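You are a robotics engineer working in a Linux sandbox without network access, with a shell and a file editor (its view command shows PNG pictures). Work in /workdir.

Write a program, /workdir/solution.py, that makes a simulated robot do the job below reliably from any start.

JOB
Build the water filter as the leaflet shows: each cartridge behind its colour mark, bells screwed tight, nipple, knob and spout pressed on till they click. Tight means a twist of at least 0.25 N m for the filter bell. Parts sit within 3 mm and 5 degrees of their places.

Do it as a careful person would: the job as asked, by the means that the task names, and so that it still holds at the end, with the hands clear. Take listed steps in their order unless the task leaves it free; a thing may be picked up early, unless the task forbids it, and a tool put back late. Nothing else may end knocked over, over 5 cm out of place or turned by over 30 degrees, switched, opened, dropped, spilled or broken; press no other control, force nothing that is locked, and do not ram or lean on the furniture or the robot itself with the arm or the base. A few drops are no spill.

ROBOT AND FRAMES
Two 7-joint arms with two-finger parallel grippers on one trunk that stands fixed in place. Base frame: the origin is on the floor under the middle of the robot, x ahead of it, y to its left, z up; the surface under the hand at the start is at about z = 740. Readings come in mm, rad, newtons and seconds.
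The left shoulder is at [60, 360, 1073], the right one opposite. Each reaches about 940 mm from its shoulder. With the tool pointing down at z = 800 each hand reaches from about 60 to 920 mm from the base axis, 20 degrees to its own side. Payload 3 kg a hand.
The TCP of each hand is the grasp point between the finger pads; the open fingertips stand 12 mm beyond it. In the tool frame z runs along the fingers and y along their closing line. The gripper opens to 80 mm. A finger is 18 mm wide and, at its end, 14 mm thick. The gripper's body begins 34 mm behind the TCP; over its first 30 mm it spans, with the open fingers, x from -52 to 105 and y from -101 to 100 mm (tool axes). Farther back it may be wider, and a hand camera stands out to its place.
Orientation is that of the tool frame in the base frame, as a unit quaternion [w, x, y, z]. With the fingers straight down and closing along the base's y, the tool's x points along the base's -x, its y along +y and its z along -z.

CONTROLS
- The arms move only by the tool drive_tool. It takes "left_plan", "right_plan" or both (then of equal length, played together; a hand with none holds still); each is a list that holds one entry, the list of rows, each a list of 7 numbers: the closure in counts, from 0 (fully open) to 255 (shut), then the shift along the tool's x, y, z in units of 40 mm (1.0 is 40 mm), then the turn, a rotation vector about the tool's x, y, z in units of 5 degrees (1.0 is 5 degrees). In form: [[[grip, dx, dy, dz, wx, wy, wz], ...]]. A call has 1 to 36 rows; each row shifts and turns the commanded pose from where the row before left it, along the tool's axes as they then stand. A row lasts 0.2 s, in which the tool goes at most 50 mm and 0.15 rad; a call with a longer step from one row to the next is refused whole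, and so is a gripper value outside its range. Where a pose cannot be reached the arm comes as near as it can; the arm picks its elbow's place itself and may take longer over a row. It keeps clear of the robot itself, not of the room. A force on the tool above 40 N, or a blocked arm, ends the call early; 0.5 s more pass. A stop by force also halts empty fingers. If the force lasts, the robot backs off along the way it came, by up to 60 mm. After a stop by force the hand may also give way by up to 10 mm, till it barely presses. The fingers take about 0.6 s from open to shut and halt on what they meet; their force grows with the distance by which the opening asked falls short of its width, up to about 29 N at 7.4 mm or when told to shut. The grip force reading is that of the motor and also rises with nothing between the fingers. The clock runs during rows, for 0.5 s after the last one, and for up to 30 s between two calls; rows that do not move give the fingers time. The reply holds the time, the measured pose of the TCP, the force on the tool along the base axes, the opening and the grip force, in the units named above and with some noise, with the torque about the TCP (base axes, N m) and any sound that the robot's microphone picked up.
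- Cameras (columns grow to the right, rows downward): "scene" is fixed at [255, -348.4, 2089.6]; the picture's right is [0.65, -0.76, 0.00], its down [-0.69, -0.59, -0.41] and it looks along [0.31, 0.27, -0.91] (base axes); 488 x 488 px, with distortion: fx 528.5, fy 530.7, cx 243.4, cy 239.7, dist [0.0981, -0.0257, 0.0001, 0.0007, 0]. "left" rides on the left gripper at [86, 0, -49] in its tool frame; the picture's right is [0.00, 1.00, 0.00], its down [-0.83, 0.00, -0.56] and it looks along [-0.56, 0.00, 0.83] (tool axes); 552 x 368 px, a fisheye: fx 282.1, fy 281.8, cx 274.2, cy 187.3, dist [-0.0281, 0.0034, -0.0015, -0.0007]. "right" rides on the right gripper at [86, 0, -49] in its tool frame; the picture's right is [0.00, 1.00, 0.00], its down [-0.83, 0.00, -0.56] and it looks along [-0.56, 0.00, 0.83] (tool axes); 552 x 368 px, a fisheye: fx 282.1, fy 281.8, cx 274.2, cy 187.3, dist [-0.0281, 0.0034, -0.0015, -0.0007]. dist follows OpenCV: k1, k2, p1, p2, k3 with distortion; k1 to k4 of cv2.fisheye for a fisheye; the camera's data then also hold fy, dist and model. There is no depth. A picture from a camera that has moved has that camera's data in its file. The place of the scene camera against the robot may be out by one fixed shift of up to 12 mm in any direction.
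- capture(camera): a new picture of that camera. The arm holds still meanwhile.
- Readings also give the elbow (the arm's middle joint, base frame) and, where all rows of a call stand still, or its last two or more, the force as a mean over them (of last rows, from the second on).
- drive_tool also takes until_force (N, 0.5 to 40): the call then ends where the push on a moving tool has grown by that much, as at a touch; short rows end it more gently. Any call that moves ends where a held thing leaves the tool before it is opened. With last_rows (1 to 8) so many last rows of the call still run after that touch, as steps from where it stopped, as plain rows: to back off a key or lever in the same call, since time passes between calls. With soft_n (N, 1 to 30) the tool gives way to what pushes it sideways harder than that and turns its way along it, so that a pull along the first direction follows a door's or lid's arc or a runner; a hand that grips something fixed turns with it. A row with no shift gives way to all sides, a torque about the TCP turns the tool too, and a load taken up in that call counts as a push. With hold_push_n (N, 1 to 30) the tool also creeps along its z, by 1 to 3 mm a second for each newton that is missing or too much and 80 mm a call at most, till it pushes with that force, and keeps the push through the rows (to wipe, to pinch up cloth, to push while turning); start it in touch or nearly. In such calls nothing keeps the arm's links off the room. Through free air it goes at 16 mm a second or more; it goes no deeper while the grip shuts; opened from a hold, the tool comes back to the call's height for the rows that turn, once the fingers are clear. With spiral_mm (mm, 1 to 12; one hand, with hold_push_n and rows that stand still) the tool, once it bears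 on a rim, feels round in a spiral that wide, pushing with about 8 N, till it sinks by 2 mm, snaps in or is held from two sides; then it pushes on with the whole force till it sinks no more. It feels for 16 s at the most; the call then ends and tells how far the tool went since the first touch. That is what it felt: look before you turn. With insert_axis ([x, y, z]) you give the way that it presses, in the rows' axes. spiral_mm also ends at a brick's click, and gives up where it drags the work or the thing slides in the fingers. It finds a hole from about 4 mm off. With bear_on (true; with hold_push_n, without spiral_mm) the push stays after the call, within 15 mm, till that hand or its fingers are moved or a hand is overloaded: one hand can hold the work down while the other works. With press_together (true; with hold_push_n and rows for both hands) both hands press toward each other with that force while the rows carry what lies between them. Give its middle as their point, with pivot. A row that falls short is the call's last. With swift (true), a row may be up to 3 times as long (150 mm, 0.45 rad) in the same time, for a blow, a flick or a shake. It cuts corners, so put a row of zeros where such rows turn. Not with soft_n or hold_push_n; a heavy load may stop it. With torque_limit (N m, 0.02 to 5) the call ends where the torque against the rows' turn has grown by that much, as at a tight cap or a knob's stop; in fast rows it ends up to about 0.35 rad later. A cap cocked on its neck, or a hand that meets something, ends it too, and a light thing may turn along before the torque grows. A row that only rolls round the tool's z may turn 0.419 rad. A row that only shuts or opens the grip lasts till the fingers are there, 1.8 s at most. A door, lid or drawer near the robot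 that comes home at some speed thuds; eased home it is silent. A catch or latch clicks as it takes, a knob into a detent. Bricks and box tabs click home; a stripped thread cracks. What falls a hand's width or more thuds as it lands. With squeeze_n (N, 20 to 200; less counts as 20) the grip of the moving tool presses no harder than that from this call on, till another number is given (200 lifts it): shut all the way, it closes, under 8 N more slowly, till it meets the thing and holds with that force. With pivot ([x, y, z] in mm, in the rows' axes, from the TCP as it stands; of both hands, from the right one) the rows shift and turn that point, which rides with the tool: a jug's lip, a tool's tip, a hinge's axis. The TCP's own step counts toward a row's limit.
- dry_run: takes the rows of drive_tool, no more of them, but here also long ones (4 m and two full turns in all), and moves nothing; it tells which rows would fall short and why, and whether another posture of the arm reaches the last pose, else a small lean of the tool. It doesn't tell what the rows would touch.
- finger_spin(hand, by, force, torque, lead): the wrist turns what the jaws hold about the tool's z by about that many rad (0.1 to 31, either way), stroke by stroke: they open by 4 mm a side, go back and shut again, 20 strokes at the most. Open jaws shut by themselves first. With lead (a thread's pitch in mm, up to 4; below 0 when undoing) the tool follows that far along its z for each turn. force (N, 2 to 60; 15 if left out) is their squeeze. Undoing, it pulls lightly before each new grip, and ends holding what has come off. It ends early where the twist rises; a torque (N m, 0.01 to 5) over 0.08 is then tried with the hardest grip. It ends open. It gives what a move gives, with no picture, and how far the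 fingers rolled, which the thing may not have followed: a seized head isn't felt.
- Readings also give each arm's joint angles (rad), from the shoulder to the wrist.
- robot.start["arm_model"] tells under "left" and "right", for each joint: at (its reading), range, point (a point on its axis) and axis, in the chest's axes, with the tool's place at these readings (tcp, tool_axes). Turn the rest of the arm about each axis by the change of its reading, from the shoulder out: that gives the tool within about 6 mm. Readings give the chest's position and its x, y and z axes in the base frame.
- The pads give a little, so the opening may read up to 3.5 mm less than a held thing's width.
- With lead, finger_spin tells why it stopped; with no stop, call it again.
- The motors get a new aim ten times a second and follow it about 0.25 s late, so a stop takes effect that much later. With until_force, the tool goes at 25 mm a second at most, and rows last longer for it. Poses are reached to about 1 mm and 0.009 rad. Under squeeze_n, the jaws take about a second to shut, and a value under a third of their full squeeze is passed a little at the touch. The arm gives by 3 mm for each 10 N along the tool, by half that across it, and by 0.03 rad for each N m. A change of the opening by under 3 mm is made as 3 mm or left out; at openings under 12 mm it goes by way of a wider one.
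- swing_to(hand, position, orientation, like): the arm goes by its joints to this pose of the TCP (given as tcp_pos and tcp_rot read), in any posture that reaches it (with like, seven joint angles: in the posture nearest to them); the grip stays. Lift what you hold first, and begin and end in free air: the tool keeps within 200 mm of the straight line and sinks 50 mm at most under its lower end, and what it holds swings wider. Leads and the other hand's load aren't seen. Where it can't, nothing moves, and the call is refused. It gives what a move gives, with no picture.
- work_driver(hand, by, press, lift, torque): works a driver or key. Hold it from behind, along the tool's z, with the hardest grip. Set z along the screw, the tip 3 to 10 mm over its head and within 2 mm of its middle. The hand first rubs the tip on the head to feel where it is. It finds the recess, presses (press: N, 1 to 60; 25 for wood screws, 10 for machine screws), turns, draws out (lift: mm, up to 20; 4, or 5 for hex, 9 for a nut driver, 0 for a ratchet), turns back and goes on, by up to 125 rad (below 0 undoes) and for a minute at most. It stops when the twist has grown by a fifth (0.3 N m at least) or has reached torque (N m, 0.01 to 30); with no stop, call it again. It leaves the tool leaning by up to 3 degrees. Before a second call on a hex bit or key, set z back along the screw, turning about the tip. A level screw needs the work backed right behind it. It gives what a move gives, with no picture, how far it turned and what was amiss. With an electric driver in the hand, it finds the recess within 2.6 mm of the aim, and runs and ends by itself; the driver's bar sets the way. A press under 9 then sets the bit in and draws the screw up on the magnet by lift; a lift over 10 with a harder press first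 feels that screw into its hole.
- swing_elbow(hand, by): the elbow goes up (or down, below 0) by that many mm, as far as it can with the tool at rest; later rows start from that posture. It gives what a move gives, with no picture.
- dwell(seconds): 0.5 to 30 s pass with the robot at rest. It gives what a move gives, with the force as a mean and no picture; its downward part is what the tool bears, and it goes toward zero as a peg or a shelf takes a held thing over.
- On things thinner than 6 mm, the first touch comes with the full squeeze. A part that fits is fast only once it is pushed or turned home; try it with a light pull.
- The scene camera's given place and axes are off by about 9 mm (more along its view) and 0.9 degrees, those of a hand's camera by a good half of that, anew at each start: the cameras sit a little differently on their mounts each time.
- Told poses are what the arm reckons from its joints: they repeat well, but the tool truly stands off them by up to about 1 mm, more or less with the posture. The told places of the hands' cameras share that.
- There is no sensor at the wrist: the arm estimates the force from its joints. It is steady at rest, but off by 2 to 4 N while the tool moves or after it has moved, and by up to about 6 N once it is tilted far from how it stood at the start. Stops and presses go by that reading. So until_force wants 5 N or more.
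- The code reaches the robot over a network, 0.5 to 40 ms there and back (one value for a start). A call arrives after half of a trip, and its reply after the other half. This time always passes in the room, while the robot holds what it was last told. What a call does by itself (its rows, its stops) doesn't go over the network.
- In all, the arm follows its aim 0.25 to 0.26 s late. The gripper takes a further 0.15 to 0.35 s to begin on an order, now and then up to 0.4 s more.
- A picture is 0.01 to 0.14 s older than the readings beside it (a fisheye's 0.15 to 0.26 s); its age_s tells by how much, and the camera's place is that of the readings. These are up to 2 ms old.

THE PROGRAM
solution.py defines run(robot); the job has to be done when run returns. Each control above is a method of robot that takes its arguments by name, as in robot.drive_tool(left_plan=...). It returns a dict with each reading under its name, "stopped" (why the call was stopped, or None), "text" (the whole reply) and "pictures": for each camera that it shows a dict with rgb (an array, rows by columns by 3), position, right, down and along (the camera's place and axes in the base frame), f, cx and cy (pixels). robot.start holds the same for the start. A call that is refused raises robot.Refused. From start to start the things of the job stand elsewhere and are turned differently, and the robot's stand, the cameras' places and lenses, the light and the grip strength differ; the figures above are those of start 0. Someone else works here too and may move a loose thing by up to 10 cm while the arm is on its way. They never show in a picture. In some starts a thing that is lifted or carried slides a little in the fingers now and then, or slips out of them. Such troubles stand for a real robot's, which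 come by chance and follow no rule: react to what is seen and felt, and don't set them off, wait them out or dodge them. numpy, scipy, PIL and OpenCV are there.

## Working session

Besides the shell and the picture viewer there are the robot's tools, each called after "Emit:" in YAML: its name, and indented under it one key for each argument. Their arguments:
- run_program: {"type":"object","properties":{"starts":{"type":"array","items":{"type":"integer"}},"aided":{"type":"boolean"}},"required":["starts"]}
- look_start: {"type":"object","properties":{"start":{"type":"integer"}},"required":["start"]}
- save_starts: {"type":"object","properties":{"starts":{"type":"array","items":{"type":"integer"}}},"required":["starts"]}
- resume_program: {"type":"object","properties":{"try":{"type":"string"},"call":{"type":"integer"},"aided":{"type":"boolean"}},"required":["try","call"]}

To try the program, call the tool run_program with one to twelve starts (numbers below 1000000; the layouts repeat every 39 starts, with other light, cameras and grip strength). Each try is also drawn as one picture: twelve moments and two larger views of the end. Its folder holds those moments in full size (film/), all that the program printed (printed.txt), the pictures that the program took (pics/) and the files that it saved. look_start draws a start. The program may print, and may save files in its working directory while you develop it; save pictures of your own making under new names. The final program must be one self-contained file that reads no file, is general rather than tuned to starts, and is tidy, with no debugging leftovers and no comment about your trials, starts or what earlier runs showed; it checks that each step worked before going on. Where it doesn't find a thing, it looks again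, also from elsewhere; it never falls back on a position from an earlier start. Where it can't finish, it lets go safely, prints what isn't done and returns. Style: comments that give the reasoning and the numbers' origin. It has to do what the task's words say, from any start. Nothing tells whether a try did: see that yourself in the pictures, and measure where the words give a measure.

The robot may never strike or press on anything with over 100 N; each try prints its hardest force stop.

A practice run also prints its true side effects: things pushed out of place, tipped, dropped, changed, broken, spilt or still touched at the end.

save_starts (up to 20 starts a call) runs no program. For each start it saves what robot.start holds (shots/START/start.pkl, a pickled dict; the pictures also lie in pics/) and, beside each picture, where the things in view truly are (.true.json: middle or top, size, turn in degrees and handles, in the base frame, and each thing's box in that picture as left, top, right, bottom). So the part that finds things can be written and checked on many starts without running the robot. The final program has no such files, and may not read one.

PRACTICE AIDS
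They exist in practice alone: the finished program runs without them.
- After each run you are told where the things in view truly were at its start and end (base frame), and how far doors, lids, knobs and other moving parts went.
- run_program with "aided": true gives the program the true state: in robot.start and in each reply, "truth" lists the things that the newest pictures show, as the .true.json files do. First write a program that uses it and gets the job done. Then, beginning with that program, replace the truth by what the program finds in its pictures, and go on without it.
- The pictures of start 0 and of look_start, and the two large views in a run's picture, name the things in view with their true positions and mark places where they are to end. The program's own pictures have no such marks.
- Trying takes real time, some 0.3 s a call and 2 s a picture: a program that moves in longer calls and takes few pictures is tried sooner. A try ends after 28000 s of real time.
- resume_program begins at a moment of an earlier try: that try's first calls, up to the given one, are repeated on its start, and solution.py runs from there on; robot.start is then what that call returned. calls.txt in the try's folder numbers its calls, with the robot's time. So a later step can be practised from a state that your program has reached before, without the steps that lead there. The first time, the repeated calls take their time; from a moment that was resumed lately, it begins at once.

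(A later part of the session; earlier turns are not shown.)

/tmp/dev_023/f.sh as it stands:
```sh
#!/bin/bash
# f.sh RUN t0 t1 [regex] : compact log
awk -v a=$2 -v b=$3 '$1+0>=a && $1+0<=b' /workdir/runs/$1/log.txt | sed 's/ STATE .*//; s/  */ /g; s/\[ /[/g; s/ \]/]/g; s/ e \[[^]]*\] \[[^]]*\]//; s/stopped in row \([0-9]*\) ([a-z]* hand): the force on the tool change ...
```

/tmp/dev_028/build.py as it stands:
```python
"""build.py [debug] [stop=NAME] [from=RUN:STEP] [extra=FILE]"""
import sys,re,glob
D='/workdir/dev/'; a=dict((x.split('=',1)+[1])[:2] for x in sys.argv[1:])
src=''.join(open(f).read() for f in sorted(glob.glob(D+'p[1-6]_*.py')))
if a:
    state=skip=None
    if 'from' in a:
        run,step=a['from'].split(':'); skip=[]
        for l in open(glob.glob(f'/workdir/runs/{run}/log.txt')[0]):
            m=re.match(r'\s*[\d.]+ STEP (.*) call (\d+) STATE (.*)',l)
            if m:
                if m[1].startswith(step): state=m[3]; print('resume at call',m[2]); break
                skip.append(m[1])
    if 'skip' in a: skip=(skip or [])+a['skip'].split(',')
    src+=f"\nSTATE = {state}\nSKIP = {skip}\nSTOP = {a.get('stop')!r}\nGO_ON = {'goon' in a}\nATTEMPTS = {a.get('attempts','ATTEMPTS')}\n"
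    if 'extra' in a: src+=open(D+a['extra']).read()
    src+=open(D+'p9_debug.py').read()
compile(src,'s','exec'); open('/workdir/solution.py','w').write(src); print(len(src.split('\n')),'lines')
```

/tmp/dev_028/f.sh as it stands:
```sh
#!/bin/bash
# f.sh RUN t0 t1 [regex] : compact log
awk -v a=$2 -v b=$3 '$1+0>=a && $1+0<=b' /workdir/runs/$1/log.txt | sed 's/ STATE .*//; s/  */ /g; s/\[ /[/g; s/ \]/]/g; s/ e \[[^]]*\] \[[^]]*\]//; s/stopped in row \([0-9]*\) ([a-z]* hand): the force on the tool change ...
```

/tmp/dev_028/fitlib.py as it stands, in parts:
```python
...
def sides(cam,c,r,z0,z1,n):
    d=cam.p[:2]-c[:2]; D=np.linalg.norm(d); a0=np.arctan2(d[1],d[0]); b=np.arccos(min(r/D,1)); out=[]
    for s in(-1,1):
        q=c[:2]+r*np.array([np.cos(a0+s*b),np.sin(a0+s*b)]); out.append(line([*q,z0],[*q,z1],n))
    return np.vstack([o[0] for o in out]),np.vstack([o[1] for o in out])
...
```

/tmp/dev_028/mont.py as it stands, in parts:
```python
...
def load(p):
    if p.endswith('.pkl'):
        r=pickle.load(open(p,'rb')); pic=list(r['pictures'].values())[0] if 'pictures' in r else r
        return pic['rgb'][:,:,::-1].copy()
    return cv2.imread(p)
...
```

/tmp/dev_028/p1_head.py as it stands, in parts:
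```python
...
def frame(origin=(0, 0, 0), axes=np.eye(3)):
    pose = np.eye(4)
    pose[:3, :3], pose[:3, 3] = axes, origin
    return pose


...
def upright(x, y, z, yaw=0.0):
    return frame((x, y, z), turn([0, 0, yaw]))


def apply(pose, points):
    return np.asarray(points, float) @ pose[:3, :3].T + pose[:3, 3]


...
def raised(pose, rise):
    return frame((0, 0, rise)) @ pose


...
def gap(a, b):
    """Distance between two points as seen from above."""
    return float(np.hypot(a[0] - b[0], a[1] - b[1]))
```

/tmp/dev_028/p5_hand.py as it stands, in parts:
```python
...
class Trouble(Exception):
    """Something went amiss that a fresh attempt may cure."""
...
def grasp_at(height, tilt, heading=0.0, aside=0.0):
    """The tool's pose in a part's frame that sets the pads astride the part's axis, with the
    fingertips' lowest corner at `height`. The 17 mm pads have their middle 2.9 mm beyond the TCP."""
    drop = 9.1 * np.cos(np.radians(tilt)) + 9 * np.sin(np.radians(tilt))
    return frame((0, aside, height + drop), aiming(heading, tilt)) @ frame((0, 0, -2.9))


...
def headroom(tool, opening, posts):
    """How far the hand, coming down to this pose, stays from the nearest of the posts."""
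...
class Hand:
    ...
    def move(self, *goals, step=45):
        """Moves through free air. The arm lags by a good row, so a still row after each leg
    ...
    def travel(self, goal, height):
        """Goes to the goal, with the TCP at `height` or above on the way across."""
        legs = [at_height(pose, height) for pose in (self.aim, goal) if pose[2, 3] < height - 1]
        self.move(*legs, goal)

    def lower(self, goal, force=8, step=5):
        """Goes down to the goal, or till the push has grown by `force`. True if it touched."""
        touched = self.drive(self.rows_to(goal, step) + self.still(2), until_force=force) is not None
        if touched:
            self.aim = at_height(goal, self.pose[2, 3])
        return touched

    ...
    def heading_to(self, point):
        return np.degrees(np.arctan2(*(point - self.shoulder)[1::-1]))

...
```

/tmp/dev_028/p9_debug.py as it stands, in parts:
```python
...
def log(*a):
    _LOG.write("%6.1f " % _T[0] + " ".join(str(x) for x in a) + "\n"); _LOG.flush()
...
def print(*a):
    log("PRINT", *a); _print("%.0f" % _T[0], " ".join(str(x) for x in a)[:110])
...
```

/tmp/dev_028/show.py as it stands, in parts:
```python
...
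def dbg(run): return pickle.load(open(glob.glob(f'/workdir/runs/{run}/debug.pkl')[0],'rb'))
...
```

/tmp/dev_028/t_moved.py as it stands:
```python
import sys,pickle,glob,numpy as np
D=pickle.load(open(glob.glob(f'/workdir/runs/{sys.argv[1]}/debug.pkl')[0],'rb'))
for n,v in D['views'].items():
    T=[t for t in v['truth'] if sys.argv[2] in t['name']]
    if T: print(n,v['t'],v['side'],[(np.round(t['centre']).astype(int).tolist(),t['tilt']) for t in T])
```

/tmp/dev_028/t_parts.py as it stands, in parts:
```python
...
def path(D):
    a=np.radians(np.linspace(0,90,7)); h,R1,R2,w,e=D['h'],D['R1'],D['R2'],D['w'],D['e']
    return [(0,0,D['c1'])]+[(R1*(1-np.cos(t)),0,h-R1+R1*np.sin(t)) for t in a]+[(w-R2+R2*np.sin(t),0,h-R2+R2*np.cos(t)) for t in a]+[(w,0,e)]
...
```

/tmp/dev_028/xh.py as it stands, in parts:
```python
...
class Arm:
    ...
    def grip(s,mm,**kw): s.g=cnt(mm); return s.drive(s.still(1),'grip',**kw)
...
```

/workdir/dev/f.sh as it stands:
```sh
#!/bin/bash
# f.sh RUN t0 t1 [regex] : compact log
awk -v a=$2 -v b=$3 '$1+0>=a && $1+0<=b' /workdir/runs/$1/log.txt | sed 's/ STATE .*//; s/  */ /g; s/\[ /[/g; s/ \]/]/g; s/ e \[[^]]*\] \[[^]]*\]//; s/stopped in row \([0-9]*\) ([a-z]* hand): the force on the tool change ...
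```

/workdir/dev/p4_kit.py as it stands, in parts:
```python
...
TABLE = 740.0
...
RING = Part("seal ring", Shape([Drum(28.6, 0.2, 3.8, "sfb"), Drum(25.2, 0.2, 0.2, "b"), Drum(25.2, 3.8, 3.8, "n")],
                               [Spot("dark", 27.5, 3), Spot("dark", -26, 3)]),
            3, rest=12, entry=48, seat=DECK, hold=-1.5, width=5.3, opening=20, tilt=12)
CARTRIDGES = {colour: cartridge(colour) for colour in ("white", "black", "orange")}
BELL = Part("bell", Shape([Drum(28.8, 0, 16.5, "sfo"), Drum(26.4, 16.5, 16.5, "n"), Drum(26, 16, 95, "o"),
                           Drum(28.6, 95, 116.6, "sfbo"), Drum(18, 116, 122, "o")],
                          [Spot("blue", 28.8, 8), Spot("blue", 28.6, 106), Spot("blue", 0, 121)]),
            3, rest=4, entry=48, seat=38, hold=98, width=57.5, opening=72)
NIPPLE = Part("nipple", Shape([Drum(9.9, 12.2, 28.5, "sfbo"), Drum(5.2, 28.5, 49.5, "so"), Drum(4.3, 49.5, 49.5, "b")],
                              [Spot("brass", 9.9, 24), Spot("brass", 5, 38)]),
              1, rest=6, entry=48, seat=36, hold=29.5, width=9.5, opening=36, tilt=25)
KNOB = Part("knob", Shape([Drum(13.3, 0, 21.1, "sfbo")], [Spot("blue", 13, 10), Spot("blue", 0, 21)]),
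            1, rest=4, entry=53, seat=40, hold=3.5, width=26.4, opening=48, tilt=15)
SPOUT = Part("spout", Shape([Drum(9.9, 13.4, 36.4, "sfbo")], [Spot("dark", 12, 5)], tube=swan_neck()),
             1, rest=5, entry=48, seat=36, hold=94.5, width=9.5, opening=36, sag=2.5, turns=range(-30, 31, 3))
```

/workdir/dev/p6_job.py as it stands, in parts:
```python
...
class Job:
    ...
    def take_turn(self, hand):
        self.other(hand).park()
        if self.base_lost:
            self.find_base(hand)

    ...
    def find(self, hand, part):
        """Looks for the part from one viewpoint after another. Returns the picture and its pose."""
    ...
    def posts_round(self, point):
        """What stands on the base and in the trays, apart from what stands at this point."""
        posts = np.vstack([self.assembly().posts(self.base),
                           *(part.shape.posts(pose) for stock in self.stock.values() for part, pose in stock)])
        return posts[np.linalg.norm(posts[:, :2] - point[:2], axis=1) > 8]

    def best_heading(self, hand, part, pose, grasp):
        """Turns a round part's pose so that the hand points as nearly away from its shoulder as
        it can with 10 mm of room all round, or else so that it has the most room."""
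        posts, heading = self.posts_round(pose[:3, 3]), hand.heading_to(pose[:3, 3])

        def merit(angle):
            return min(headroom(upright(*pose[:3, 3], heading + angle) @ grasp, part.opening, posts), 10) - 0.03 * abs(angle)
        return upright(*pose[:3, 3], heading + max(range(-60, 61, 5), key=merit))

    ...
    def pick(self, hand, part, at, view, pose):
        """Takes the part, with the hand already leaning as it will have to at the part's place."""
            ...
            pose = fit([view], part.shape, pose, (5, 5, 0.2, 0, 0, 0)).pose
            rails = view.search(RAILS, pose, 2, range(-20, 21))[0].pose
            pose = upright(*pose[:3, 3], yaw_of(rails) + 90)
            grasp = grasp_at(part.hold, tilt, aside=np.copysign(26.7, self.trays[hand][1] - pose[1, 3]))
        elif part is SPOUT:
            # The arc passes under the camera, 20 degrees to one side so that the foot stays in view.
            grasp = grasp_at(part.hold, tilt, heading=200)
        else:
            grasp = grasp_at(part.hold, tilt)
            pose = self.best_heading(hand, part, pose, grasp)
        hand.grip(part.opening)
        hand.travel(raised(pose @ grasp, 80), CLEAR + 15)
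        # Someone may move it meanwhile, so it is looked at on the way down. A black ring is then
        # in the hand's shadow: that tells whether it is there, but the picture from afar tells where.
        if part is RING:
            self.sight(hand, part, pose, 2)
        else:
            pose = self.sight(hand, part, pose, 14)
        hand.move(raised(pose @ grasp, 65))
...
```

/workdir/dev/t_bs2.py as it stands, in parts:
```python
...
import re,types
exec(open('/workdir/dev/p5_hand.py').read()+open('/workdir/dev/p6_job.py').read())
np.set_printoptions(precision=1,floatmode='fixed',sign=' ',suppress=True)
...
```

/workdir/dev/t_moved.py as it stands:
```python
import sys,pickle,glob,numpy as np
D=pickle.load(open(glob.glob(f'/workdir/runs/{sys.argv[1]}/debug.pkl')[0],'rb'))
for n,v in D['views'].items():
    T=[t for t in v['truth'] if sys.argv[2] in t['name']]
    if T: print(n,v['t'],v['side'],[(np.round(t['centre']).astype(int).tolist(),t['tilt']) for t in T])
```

View /workdir/v/a.png

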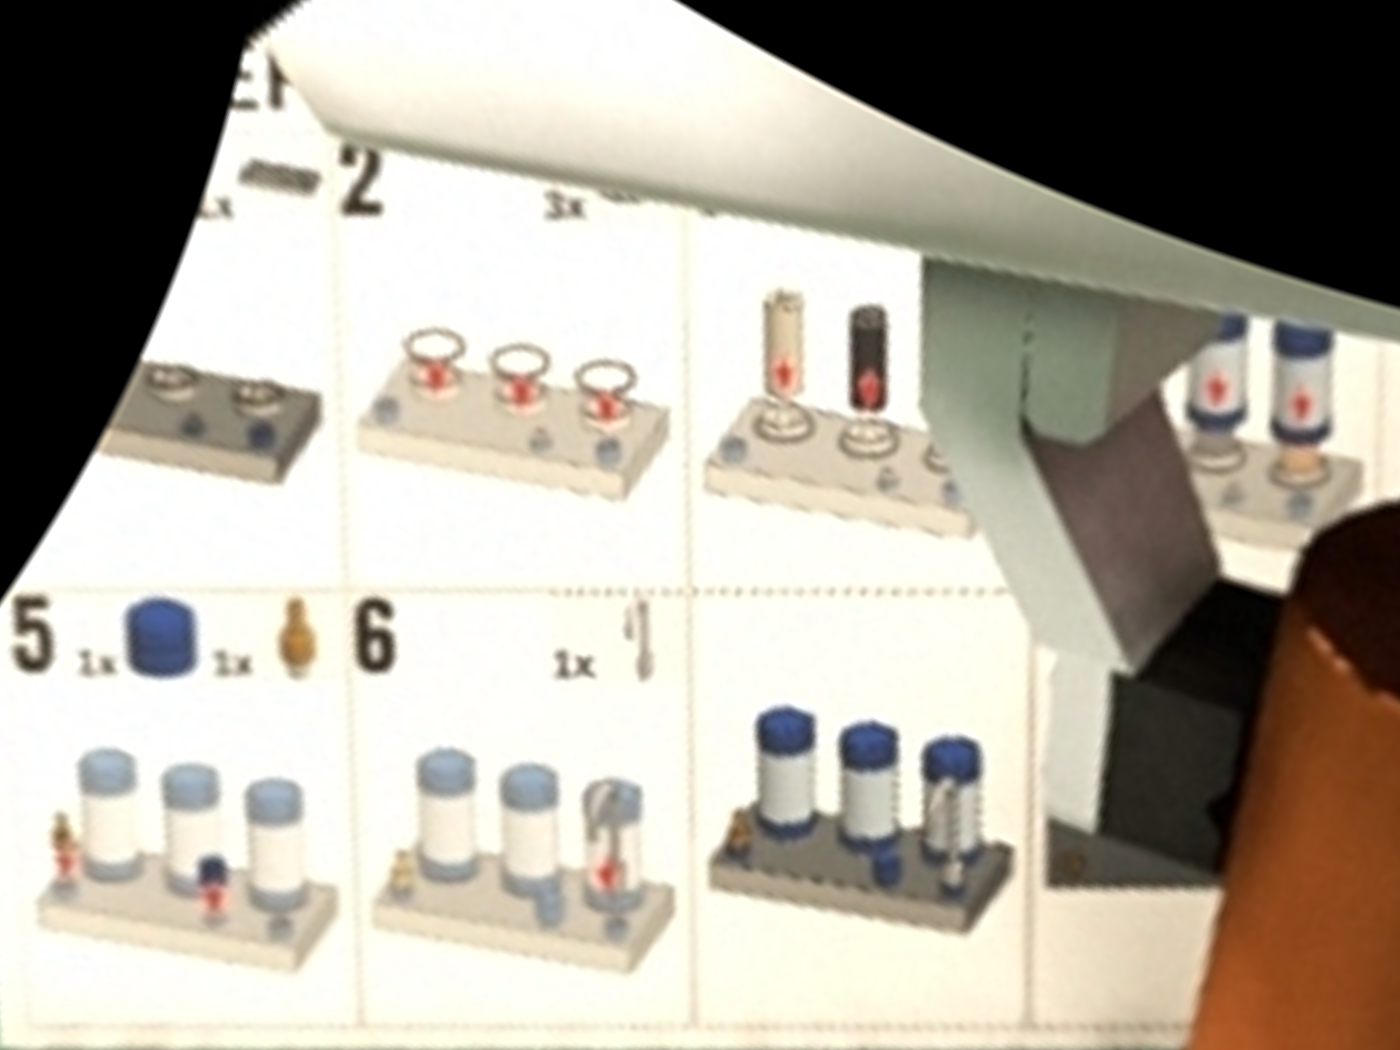

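```bash
cd /workdir; for a in "018_start1 bell 215 260" "018_start2 bell 225 262" "023_start53 carbon 225 262" "027_start1039 bell 395 432" "028_start1049 carbon 225 262" "028_start1050 bell 545 580"; do set -- $a; echo $1; python3 dev/t_moved.py $1 $2 | awk -v a=$3 -v b=$4 '$2>a && $2<b' | cut -c1-150; done
```

```text
018_start1
152 219.0 left [([771, -263, 804], 0), ([763, -351, 804], 0), ([756, -439, 804], 0)]
156 224.7 right [([771, -263, 804], 0), ([763, -351, 804], 0), ([756, -439, 804], 0)]
158 231.7 right [([771, -263, 804], 0), ([763, -351, 804], 0), ([756, -439, 804], 0)]
161 236.6 right [([771, -263, 804], 0), ([763, -351, 804], 0), ([756, -439, 804], 0)]
167 245.2 right [([771, -263, 804], 0), ([764, -352, 804], 0), ([756, -439, 804], 0)]
169 252.4 right [([771, -263, 804], 0), ([764, -352, 804], 0), ([756, -439, 804], 0)]
172 257.3 right [([771, -263, 804], 0), ([764, -352, 804], 0), ([756, -439, 804], 0)]
018_start2
162 230.2 right [([752, -200, 804], 0), ([748, -288, 804], 0), ([745, -375, 804], 0)]
164 236.4 right [([752, -200, 804], 0), ([748, -288, 804], 0), ([745, -375, 804], 0)]
167 241.4 right [([752, -200, 804], 0), ([748, -288, 804], 0), ([745, -375, 804], 0)]
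173 249.4 right [([753, -198, 804], 0), ([748, -288, 804], 0), ([745, -375, 804], 0)]
175 255.5 right [([753, -198, 804], 0), ([748, -288, 804], 0), ([745, -375, 804], 0)]
178 260.4 right [([753, -198, 804], 0), ([748, -288, 804], 0), ([745, -375, 804], 0)]
023_start53
141 225.1 left [([760, 179, 792], 0)]
143 228.1 left [([760, 179, 792], 0)]
146 231.8 left [([760, 179, 792], 0)]
149 236.5 left [([760, 179, 792], 0)]
154 244.2 left [([756, 174, 792], 0)]
157 248.7 left [([756, 174, 792], 0)]
160 253.4 left [([756, 174, 792], 0)]
164 259.6 left [([675, -26, 972], 1)]
166 261.8 left [([691, -32, 859], 0)]
027_start1039
206 395.9 right [([758, 54, 838], 0), ([807, -330, 804], 0), ([814, -418, 804], 0)]
209 403.6 right [([758, 54, 838], 0), ([807, -330, 804], 0), ([814, -418, 804], 0)]
212 408.3 right [([758, 54, 838], 0), ([807, -330, 804], 0), ([814, -418, 804], 0)]
217 414.5 right [([758, 54, 838], 0), ([810, -327, 804], 0), ([814, -418, 804], 0)]
220 423.9 right [([758, 54, 838], 0), ([810, -327, 804], 0), ([814, -418, 804], 0)]
223 428.8 right [([758, 54, 838], 0), ([810, -327, 804], 0), ([814, -418, 804], 0)]
028_start1049
130 225.2 left [([805, 240, 792], 0)]
132 228.7 left [([805, 240, 792], 0)]
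135 232.4 left [([805, 240, 792], 0)]
138 237.1 left [([805, 240, 792], 0)]
143 244.3 left [([799, 232, 792], 0)]
146 249.0 left [([799, 232, 792], 0)]
149 253.7 left [([799, 232, 792], 0)]
153 259.4 left [([719, 37, 973], 0)]
028_start1050
257 545.5 right [([769, -243, 804], 0), ([685, 63, 838], 0), ([689, -22, 838], 0)]
260 553.3 right [([769, -243, 804], 0), ([685, 63, 838], 0), ([689, -22, 838], 0)]
263 558.0 right [([769, -243, 804], 0), ([685, 63, 838], 0), ([689, -22, 838], 0)]
268 565.3 right [([770, -244, 804], 0), ([685, 63, 838], 0), ([689, -22, 838], 0)]
271 574.5 right [([770, -244, 804], 0), ([685, 63, 838], 0), ([689, -22, 838], 0)]
274 579.3 right [([770, -244, 804], 0), ([685, 63, 838], 0), ([689, -22, 838], 0)]
```

```bash
cd /workdir; for r in 023_start48 027_start1038; do python3 dev/t_moved.py $r knob | awk '$2>600 && $2<720' | cut -c1-100 | uniq -f3; python3 - <<E
import pickle
D=pickle.load(open('/workdir/runs/$r/debug.pkl','rb'))
print({t['name']:(t['centre'],t['size'],t['yaw']) for v in D['views'].values() for t in v['truth'] if 'baking' in t['name'] or 'alumin' in t['name']})
E
done; python3 - <<'E'
import pickle,glob,numpy as np
# how long does each trouble start-number list look like
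for f in sorted(glob.glob('/workdir/runs/02[378]_*/printed.txt')):
    t=[l[:60] for l in open(f) if 'built' not in l and not l.startswith('end')]
    if t: print(f.split('/')[-2],len(t))
E
```

```text
276 603.1 left [([646, -295, 755], 0)]
312 659.7 right [([624, -109, 938], 1)]
314 661.9 right [([665, -111, 816], 1)]
326 679.6 right [([666, -111, 791], 0)]
{'baking tray': ([732.0, -369.0, 749.0], [280.0, 320.0, 18.0], -92.0), 'aluminium tray': ([740.0, 234.0, 749.0], [280.0, 320.0, 18.0], -102.0)}
264 608.4 right [([644, -308, 755], 0)]
302 678.0 right [([601, -352, 755], 0)]
315 701.6 right [([642, -120, 936], 0)]
317 704.2 right [([681, -121, 815], 0)]
{'aluminium tray': ([725.0, 246.0, 749.0], [280.0, 320.0, 18.0], -98.0), 'baking tray': ([728.0, -385.0, 749.0], [280.0, 320.0, 18.0], -95.0)}
023_start39 1
023_start46 2
023_start48 1
023_start51 1
023_start52 2
023_start53 8
027_start1038 1
027_start1039 1
028_start1049 1
028_start1050 2
```

```bash
cd /workdir; python3 - <<'E'
p='/workdir/dev/p6_job.py'; s=open(p).read()
def rep(a,b):
    global s
    assert s.count(a)==1,a; s=s.replace(a,b)
rep('''    def best_heading(self, hand, part, pose, grasp):
        """Turns a round part's pose so that the hand points as nearly away from its shoulder as
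        it can with 10 mm of room all round, or else so that it has the most room."""
        posts, heading = self.posts_round(pose[:3, 3]), hand.heading_to(pose[:3, 3])
''','''    def best_heading(self, hand, part, pose, grasp, swing=0):
        """Turns a round part's pose so that the hand points as nearly away from its shoulder (or
        `swing` off that) as it can with 10 mm of room all round, or else so that it has the most room."""
        posts, heading = self.posts_round(pose[:3, 3]), hand.heading_to(pose[:3, 3]) + swing
''')
rep('''            grasp = grasp_at(part.hold, tilt)
            pose = self.best_heading(hand, part, pose, grasp)
''','''            # A tray's rim may be in the fingers' way, so repeated attempts come from other sides.
            grasp = grasp_at(part.hold, tilt)
            pose = self.best_heading(hand, part, pose, grasp, (0, 0, 80, -80, 40, -40)[self.failures])
''')
open(p,'w').write(s)
p='/workdir/dev/p4_kit.py'; s=open(p).read()
rep("width=26.4, opening=48","width=26.4, opening=40")
open(p,'w').write(s)
E
cat > dev/x_knob.py <<'E'

_press = Job.press_on
_DONE = []
def press_on(self, hand, part, at):
    if part is KNOB and not _DONE:
        _DONE.append(1)
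        self.take_turn(hand)
        view, pose = self.find(hand, part)
        tray = [t for t in self.robot.start["truth"] + view.truth if "baking" in t["name"]][0]
        case = int(round(abs(tray["centre"][1]))) 
        local, z, yaw = {233: ((-111, -70), 4, 90), 346: ((-110, -130), 4, 45), 305: ((-30, -195), 0, 0), 396: ((-113, -40), 4, 90)}[case]
        goal = apply(upright(*tray["centre"][:2], TABLE, tray["yaw"]), (*local, z))
        self.pick(hand, part, at, view, pose)
        g = upright(*goal, yaw) @ self.grasp
        hand.travel(raised(g, 30), 900); hand.lower(raised(g, -1), force=6, step=2); hand.grip(32); hand.move(raised(hand.aim, 60), step=15)
        raise Trouble("knob put aside")
    _press(self, hand, part, at)
Job.press_on = press_on
E
python3 dev/build.py debug skip=seal,cartridge,setting,screwing,nipple stop=spout extra=x_knob.py
```

```text
1203 lines
```

Emit:
run_program:
  starts: [1041,1042,1043,1044]
  aided: true

```text
start 1041: the program ran to its end; ended at 147 s after 79 calls; force stops 0; side effects: none; picture: runs/033_start1041/film.png
truly, at the start (base frame, mm): filter base middle [722.0, 75.0, 769.0], turned -94.0 degrees; seal ring middle [662.0, 491.0, 754.0], turned -102.0 degrees; sediment cartridge middle [828.0, 365.0, 792.0], turned -102.0 degrees; seal ring middle [644.0, 404.0, 754.0], turned -102.0 degrees; carbon cartridge middle [810.0, 279.0, 792.0], turned -102.0 degrees; seal ring middle [626.0, 318.0, 754.0], turned -102.0 degrees; ceramic cartridge middle [846.0, 451.0, 792.0], turned -102.0 degrees; filter bell middle [808.0, -151.0, 804.0], turned -94.0 degrees; filter bell middle [802.0, -239.0, 804.0], turned -94.0 degrees; filter bell middle [795.0, -327.0, 804.0], turned -94.0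 degrees; hose nipple middle [725.0, 316.0, 770.0], turned -102.0 degrees; swan spout middle [643.0, -280.0, 817.0], turned -4.0 degrees; tap knob middle [632.0, -157.0, 755.0], turned -94.0 degrees; baking tray middle [717.0, -233.0, 749.0], turned -94.0 degrees; aluminium tray middle [740.0, 384.0, 749.0], turned -102.0 degrees
truly, at the end (base frame, mm): filter base middle [722.0, 75.0, 769.0], turned -94.0 degrees; seal ring middle [662.0, 491.0, 754.0], turned -102.0 degrees; sediment cartridge middle [828.0, 365.0, 792.0], turned -102.0 degrees; seal ring middle [644.0, 404.0, 754.0], turned -102.0 degrees; carbon cartridge middle [810.0, 279.0, 792.0], turned -102.0 degrees; seal ring middle [626.0, 318.0, 754.0], turned -102.0 degrees; ceramic cartridge middle [846.0, 451.0, 792.0], turned -102.0 degrees; filter bell middle [808.0, -151.0, 804.0], turned -94.0 degrees; filter bell middle [802.0, -239.0, 804.0], turned -94.0 degrees; filter bell middle [795.0, -327.0, 804.0], turned -94.0 degrees; hose nipple middle [725.0, 316.0, 770.0], turned -102.0 degrees; swan spout middle [643.0, -280.0, 817.0], turned -4.0 degrees; tap knob middle [675.0, 36.0, 791.0], turned -64.0 degrees; baking tray middle [717.0, -233.0, 749.0], turned -94.0 degrees; filter leaflet middle [1006.0, 66.0, 873.0], turned -90.0 degrees; aluminium tray middle [740.0, 384.0, 749.0], turned -102.0 degrees
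79 knob: knob put aside
98 knob: the hand met something on its way to the knob
end 147 s, 79 calls

start 1042: the program ran to its end; ended at 143 s after 78 calls; force stops 0; side effects: none; picture: runs/033_start1042/film.png
truly, at the start (base frame, mm): filter base middle [646.0, -25.0, 769.0], turned -87.0 degrees; seal ring middle [583.0, 403.0, 754.0], turned -99.0 degrees; sediment cartridge middle [756.0, 287.0, 792.0], turned -99.0 degrees; seal ring middle [570.0, 316.0, 754.0], turned -99.0 degrees; carbon cartridge middle [742.0, 200.0, 792.0], turned -99.0 degrees; seal ring middle [556.0, 229.0, 754.0], turned -99.0 degrees; ceramic cartridge middle [769.0, 374.0, 792.0], turned -99.0 degrees; filter bell middle [765.0, -263.0, 804.0], turned -93.0 degrees; filter bell middle [761.0, -351.0, 804.0], turned -93.0 degrees; filter bell middle [756.0, -439.0, 804.0], turned -93.0 degrees; hose nipple middle [656.0, 232.0, 770.0], turned -99.0 degrees; swan spout middle [603.0, -394.0, 817.0], turned -3.0 degrees; tap knob middle [590.0, -272.0, 755.0], turned -93.0 degrees; aluminium tray middle [667.0, 301.0, 749.0], turned -99.0 degrees; baking tray middle [676.0, -346.0, 749.0], turned -93.0 degrees
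truly, at the end (base frame, mm): filter base middle [646.0, -25.0, 769.0], turned -87.0 degrees; seal ring middle [583.0, 403.0, 754.0], turned -99.0 degrees; sediment cartridge middle [756.0, 287.0, 792.0], turned -99.0 degrees; seal ring middle [570.0, 316.0, 754.0], turned -99.0 degrees; carbon cartridge middle [742.0, 200.0, 792.0], turned -99.0 degrees; seal ring middle [556.0, 229.0, 754.0], turned -99.0 degrees; ceramic cartridge middle [769.0, 374.0, 792.0], turned -99.0 degrees; filter bell middle [765.0, -263.0, 804.0], turned -93.0 degrees; filter bell middle [760.0, -350.0, 804.0], turned -93.0 degrees; filter bell middle [756.0, -438.0, 804.0], turned -93.0 degrees; hose nipple middle [656.0, 232.0, 770.0], turned -99.0 degrees; swan spout middle [603.0, -394.0, 817.0], turned -3.0 degrees; tap knob middle [605.0, -70.0, 791.0], turned -90.0 degrees; baking tray middle [675.0, -346.0, 749.0], turned -93.0 degrees; filter leaflet middle [956.0, -34.0, 873.0], turned -90.0 degrees; aluminium tray middle [667.0, 301.0, 749.0], turned -99.0 degrees
78 knob: knob put aside
96 knob: the hand met something on its way to the knob
end 143 s, 78 calls

start 1043: the program ran to its end; ended at 124 s after 71 calls; force stops 0; side effects: none; picture: runs/033_start1043/film.png
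truly, at the start (base frame, mm): filter base middle [714.0, 26.0, 769.0], turned -94.0 degrees; seal ring middle [662.0, 440.0, 754.0], turned -102.0 degrees; sediment cartridge middle [828.0, 315.0, 792.0], turned -102.0 degrees; seal ring middle [644.0, 354.0, 754.0], turned -102.0 degrees; carbon cartridge middle [810.0, 229.0, 792.0], turned -102.0 degrees; seal ring middle [626.0, 268.0, 754.0], turned -102.0 degrees; ceramic cartridge middle [846.0, 401.0, 792.0], turned -102.0 degrees; filter bell middle [793.0, -212.0, 804.0], turned -87.0 degrees; filter bell middle [797.0, -300.0, 804.0], turned -87.0 degrees; filter bell middle [802.0, -388.0, 804.0], turned -87.0 degrees; hose nipple middle [725.0, 265.0, 770.0], turned -102.0 degrees; swan spout middle [645.0, -360.0, 817.0], turned 3.0 degrees; tap knob middle [619.0, -239.0, 755.0], turned -87.0 degrees; baking tray middle [712.0, -305.0, 749.0], turned -87.0 degrees; aluminium tray middle [740.0, 334.0, 749.0], turned -102.0 degrees
truly, at the end (base frame, mm): filter base middle [714.0, 26.0, 769.0], turned -94.0 degrees; seal ring middle [662.0, 440.0, 754.0], turned -102.0 degrees; sediment cartridge middle [828.0, 315.0, 792.0], turned -102.0 degrees; seal ring middle [644.0, 354.0, 754.0], turned -102.0 degrees; carbon cartridge middle [810.0, 229.0, 792.0], turned -102.0 degrees; seal ring middle [626.0, 268.0, 754.0], turned -102.0 degrees; ceramic cartridge middle [846.0, 401.0, 792.0], turned -102.0 degrees; filter bell middle [793.0, -212.0, 804.0], turned -87.0 degrees; filter bell middle [797.0, -300.0, 804.0], turned -87.0 degrees; filter bell middle [802.0, -388.0, 804.0], turned -87.0 degrees; hose nipple middle [725.0, 265.0, 770.0], turned -102.0 degrees; swan spout middle [645.0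, -360.0, 817.0], turned 3.0 degrees; tap knob middle [669.0, -14.0, 791.0], turned -59.0 degrees; filter leaflet middle [1006.0, 16.0, 873.0], turned -90.0 degrees; baking tray middle [712.0, -305.0, 749.0], turned -87.0 degrees; aluminium tray middle [740.0, 334.0, 749.0], turned -102.0 degrees
78 knob: knob put aside
end 124 s, 71 calls

start 1044: the program ran to its end; ended at 101 s after 57 calls; force stops 1, the hardest at 40 N; side effects: none; picture: runs/033_start1044/film.png
truly, at the start (base frame, mm): filter base middle [636.0, -72.0, 769.0], turned -89.0 degrees; seal ring middle [612.0, 340.0, 754.0], turned -102.0 degrees; sediment cartridge middle [778.0, 215.0, 792.0], turned -102.0 degrees; seal ring middle [594.0, 254.0, 754.0], turned -102.0 degrees; carbon cartridge middle [760.0, 129.0, 792.0], turned -102.0 degrees; seal ring middle [576.0, 168.0, 754.0], turned -102.0 degrees; ceramic cartridge middle [796.0, 301.0, 792.0], turned -102.0 degrees; filter bell middle [748.0, -303.0, 804.0], turned -86.0 degrees; filter bell middle [754.0, -391.0, 804.0], turned -86.0 degrees; filter bell middle [760.0, -478.0, 804.0], turned -86.0 degrees; hose nipple middle [675.0, 166.0, 770.0], turned -102.0 degrees; swan spout middle [603.0, -453.0, 817.0], turned 4.0 degrees; tap knob middle [575.0, -333.0, 755.0], turned -86.0 degrees; baking tray middle [669.0, -396.0, 749.0], turned -86.0 degrees; aluminium tray middle [690.0, 234.0, 749.0], turned -102.0 degrees
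truly, at the end (base frame, mm): filter base middle [636.0, -72.0, 769.0], turned -89.0 degrees; seal ring middle [612.0, 340.0, 754.0], turned -102.0 degrees; sediment cartridge middle [778.0, 215.0, 792.0], turned -102.0 degrees; seal ring middle [594.0, 254.0, 754.0], turned -102.0 degrees; carbon cartridge middle [760.0, 129.0, 792.0], turned -102.0 degrees; seal ring middle [576.0, 168.0, 754.0], turned -102.0 degrees; ceramic cartridge middle [796.0, 301.0, 792.0], turned -102.0 degrees; filter bell middle [748.0, -303.0, 804.0], turned -86.0 degrees; filter bell middle [754.0, -391.0, 804.0], turned -86.0 degrees; filter bell middle [760.0, -478.0, 804.0], turned -86.0 degrees; hose nipple middle [675.0, 166.0, 770.0], turned -102.0 degrees; swan spout middle [603.0, -453.0, 817.0], turned 4.0 degrees; tap knob middle [594.0, -116.0, 791.0], turned -55.0 degrees; baking tray middle [669.0, -396.0, 749.0], turned -86.0 degrees; filter leaflet middle [956.0, -84.0, 873.0], turned -90.0 degrees; aluminium tray middle [690.0, 234.0, 749.0], turned -102.0 degrees
75 knob: the right hand was stopped in row 22 (right hand): the force on the tool passed its limit at 40 N (the r
end 101 s, 57 calls
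```

```bash
cd /workdir; W=250 dev/f.sh 033_start1044 64 80; echo;  W=200 dev/f.sh 033_start1042 88 125 | grep -v "fit base"
```

```text
 66.7 #36 r [574.6 -333.1 761.9] hd-7 tl15 F [-0.27, 2.23, -3.02] o 40.0 g 0.1 
 66.7 fit knob v37 sc 0.91 [576.69 -333.2 743.94] lean [0. 0.] yaw -7.0 vs exp [-0.16 0.05 0.01] [-0. 0. -0.] | err [1.69 -0.2 -0.06] tilt 0 yaw -86.0
 67.9 #38 r [574.6 -333.2 761.9] hd-7 tl15 F [-0.01, 1.94, -2.63] o 26.0 g 32.8 
 69.8 #39 r [574.8 -333.3 786.6] hd-7 tl15 F [-0.7, 2.32, -1.53] o 26.0 g 32.4 
 74.7 #40 r [622.6 -287.4 824.5] hd89 tl15 F [-1.0, 2.2, 1.4] o 26.0 g 32.5 ['stopped in row 22 (right hand): the force on the tool passed its limit at 40 N (the readings are from after the stop); the commanded pose is now the measured one']
 74.7 PRINT knob: the right hand was stopped in row 22 (right hand): the force on the tool passed its limit at 40 N (the readings are from after the stop); the commanded pose is now the measured one
 76.2 #41 r [622.3 -287.5 853.9] hd89 tl15 F [-3.07, 2.3, -3.48] o 26.0 g 32.7 
 79.8 #42 r [558. -133.6 943.7] hd25 tl15 F [-0.9, 1.56, -0.32] o 26.0 g 33.0 
 79.8 fit knob v43 sc 0.91 [558.66 -133.54 927.04] lean [0.55 -0.37] yaw 24.5 vs exp [-0.07 -0.39 1.32] [-0.03 -0.05 0.] | err [0.76 0.39 1.04] tilt 1 yaw -55.0
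 79.8 fit knob v43 sc 0.89 [558.74 -133.46 927.26] lean [-1.06 -0.99] yaw 24.5 vs exp [0.04 -0.35 1.54] [-0.14 -1.78 -0.] | err [0.53 0.35 1.25] tilt 1 yaw -55.0
 79.8 fit base v43 sc 0.80 [637.06 -73.1 740.07] lean [-0. -0.] yaw -89.1 vs exp [0.73 -0.26 0.07] [0. -0. 0.38] | err [1.06 -1.1 0.07] tilt 0 yaw -89.0

 88.9 #47 r [494.5 -262.4 1060.1] hd-0 tl0 F [-0.7, 1.06, -0.93] o 39.9 g 0.0 
 91.4 #48 r [549.4 -228.1 841.4] hd15 tl15 F [-0.47, 2.1, -0.09] o 39.9 g 0.1 
 91.4 fit knob v49 sc 0.82 [551.74 -229.26 743.96] lean [-0. 0.] yaw 15.0 vs exp [0.19 -0.35 -0.04] [-0. -0. -0.] | err [1.74 -0.26 -0.04] tilt 0 yaw -33.0
 92.6 #50 r [550.8 -229. 827.2] hd15 tl15 F [0.21, 2.69, -0.36] o 39.9 g 0.1 
 96.2 #51 r [551.1 -229.1 765.2] hd15 tl15 F [-2.57, 1.28, 7.83] o 39.9 g 0.2 ["TOUCH row 16
 96.2 PRINT knob: the hand met something on its way to the knob
 97.7 #52 r [550.9 -229.2 794.3] hd15 tl15 F [-1.2, 3.54, 0.45] o 39.9 g 0.1 
 100.8 #53 r [524.4 -423.4 1059.6] hd0 tl0 F [-1.43, 1.92, -0.51] o 39.9 g 0.0 
 107.0 #55 r [524.4 -423.4 1059.6] hd0 tl0 F [-1.1, 2.51, -0.58] o 39.9 g 0.1 
 110.9 #56 r [564.1 -278.8 841.6] hd84 tl15 F [-1.41, 1.47, -0.61] o 39.9 g 0.0 
 110.9 fit knob v57 sc 0.89 [566.28 -278.67 743.92] lean [-0. -0.] yaw 84.3 vs exp [-0.24 0.25 -0.08] [-0. -0. -0.] | err [0.28 -0.67 -0.08] tilt 0 yaw -34.0
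 112.1 #58 r [566.1 -279.6 826.2] hd84 tl15 F [-1.5, 1.53, -1.26] o 39.9 g 0.0 
 115.6 #59 r [566.2 -280.3 761.2] hd84 tl15 F [-0.15, 1.49, 1.24] o 39.9 g 0.0 
 115.6 fit knob v60 sc 0.66 [566.34 -277.67 743.96] lean [-0. 0.] yaw 84.3 vs exp [-0.01 -0.07 0.04] [0. 0. -0.] | err [0.34 0.33 -0.04] tilt 0 yaw -34.0
 116.8 #61 r [566.2 -280.3 761.2] hd84 tl15 F [-0.28, 1.45, 1.24] o 25.9 g 32.3 
 118.7 #62 r [565.5 -280.5 786.1] hd84 tl15 F [-1.1, 1.65, 0.18] o 25.9 g 32.5 
 122.3 #63 r [571.5 -87.5 941.4] hd28 tl15 F [-1.93, 1.31, -0.69] o 25.9 g 32.2 
 122.3 fit knob v64 sc 0.88 [573.21 -87.18 925.67] lean [-0.07 0.07] yaw 28.1 vs exp [0.02 -0.5 1.55] [-0. -0.01 -0.] | err [0.2 -0.17 0.67] tilt 0 yaw -90.0
 122.3 fit knob v64 sc 0.88 [573.53 -87.06 925.57] lean [-0.36 0.01] yaw 28.1 vs exp [0.35 -0.55 1.45] [-0.09 -0.29 -0.] | err [0.46 -0.06 0.57] tilt 0 yaw -90.0
 124.9 #65 r [604. -70.8 821.4] hd28 tl15 F [-1.78, 0.17, -0.44] o 25.9 g 31.8 
 124.9 fit knob v66 sc 0.83 [605.7 -70.41 805.7] lean [-0.06 0.09] yaw 28.1 vs exp [0.03 0.07 0.03] [-0.02 0.02 -0.] | err [0.69 -0.39 0.7] tilt 0 yaw -90.0
 124.9 fit knob v66 sc 0.94 [605.5 -70.9 805.] lean [3.59 2.29] yaw 28.1 vs exp [-0.38 -0.27 -0.67] [-0.23 4.28 0.] | err [1.19 -0.47 -0.03] tilt 0 yaw -90.0
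```

```bash
cd /workdir; cat > dev/t_room.py <<'E'
import sys; sys.path.insert(0,'/workdir/dev')
from show import *
exec(open('/workdir/dev/p5_hand.py').read())
P={'ring':RING,'cartridge':CARTRIDGES['white'],'bell':BELL,'nipple':NIPPLE,'knob':KNOB,'spout':SPOUT}
import re
R={}
for run in sorted(g for p in sys.argv[1:] for g in glob.glob(f'/workdir/runs/{p}*')):
    D=dbg(run.split('/')[-1]); known={}
    steps=[(float(l.split()[0]),l) for l in open(run+'/log.txt') if ' STEP ' in l]
    for f in D['fits']:
        if f['name']=='base' or f['front']: continue
        v=D['views'][f['n']]; part=P[f['name']]
        tool=v['tool']; c=f['pose'][:3,3]
        if gap(c,tool[:3,3])>30 or tool[2,3]-c[2]>part.hold+30+(70 if f['name']=='ring' else 0): continue
        held=f['expected'] is not None
        if held and c[2]>830: continue
        drop=(c[2]-TABLE-part.seat) if held else (tool[2,3]-c[2]-10 if f['name']=='ring' else 0)
        posts=[]
        for t in v['truth']:
            k=t['name'].split()[-1]
            if k in P and k!='spout' and gap(t['centre'],c)>8: posts.append(P[k].shape.posts(upright(*t['centre'][:2],t['foot_top_z'][0])))
            if k=='spout' and f['name']!='spout': posts.append(SPOUT.shape.posts(upright(*t['centre'][:2],745,t['yaw']-90)@frame((-29,0,0))))
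        if posts: R.setdefault((f['name'],'place' if held else 'pick'),[]).append(headroom(raised(tool,-drop),part.opening,np.vstack(posts)))
for k,r in R.items(): print(k,len(r),np.sort(r)[:5].round(1),np.median(r).round(1))
E
python3 dev/t_room.py 023 027 028
```

```text
('ring', 'pick') 146 [-7.5 -7.4  4.1  4.3  4.6] 7.5
('ring', 'place') 216 [12.2 12.2 12.5 12.5 12.6] 22.4
('cartridge', 'pick') 110 [6.6 8.3 9.  9.4 9.9] 14.6
('cartridge', 'place') 212 [-14.  -13.8 -13.5 -13.4 -13.3] 16.7
('bell', 'pick') 110 [8.2 8.5 8.7 9.  9.7] 12.2
('bell', 'place') 216 [8.7 8.8 8.9 8.9 9. ] 13.1
('nipple', 'pick') 36 [19.  22.1 22.7 25.  25.1] 38.9
('nipple', 'place') 72 [12.3 12.3 12.9 12.9 12.9] 14.8
('knob', 'pick') 37 [6.8 8.9 9.2 9.4 9.5] 13.6
('knob', 'place') 72 [6.8 6.8 7.1 7.1 7.2] 8.5
('spout', 'pick') 39 [ 36.7  39.1 120.1 142.3 142.7] 156.8
('spout', 'place') 52 [13.1 13.4 19.5 19.8 20. ] 21.5
```

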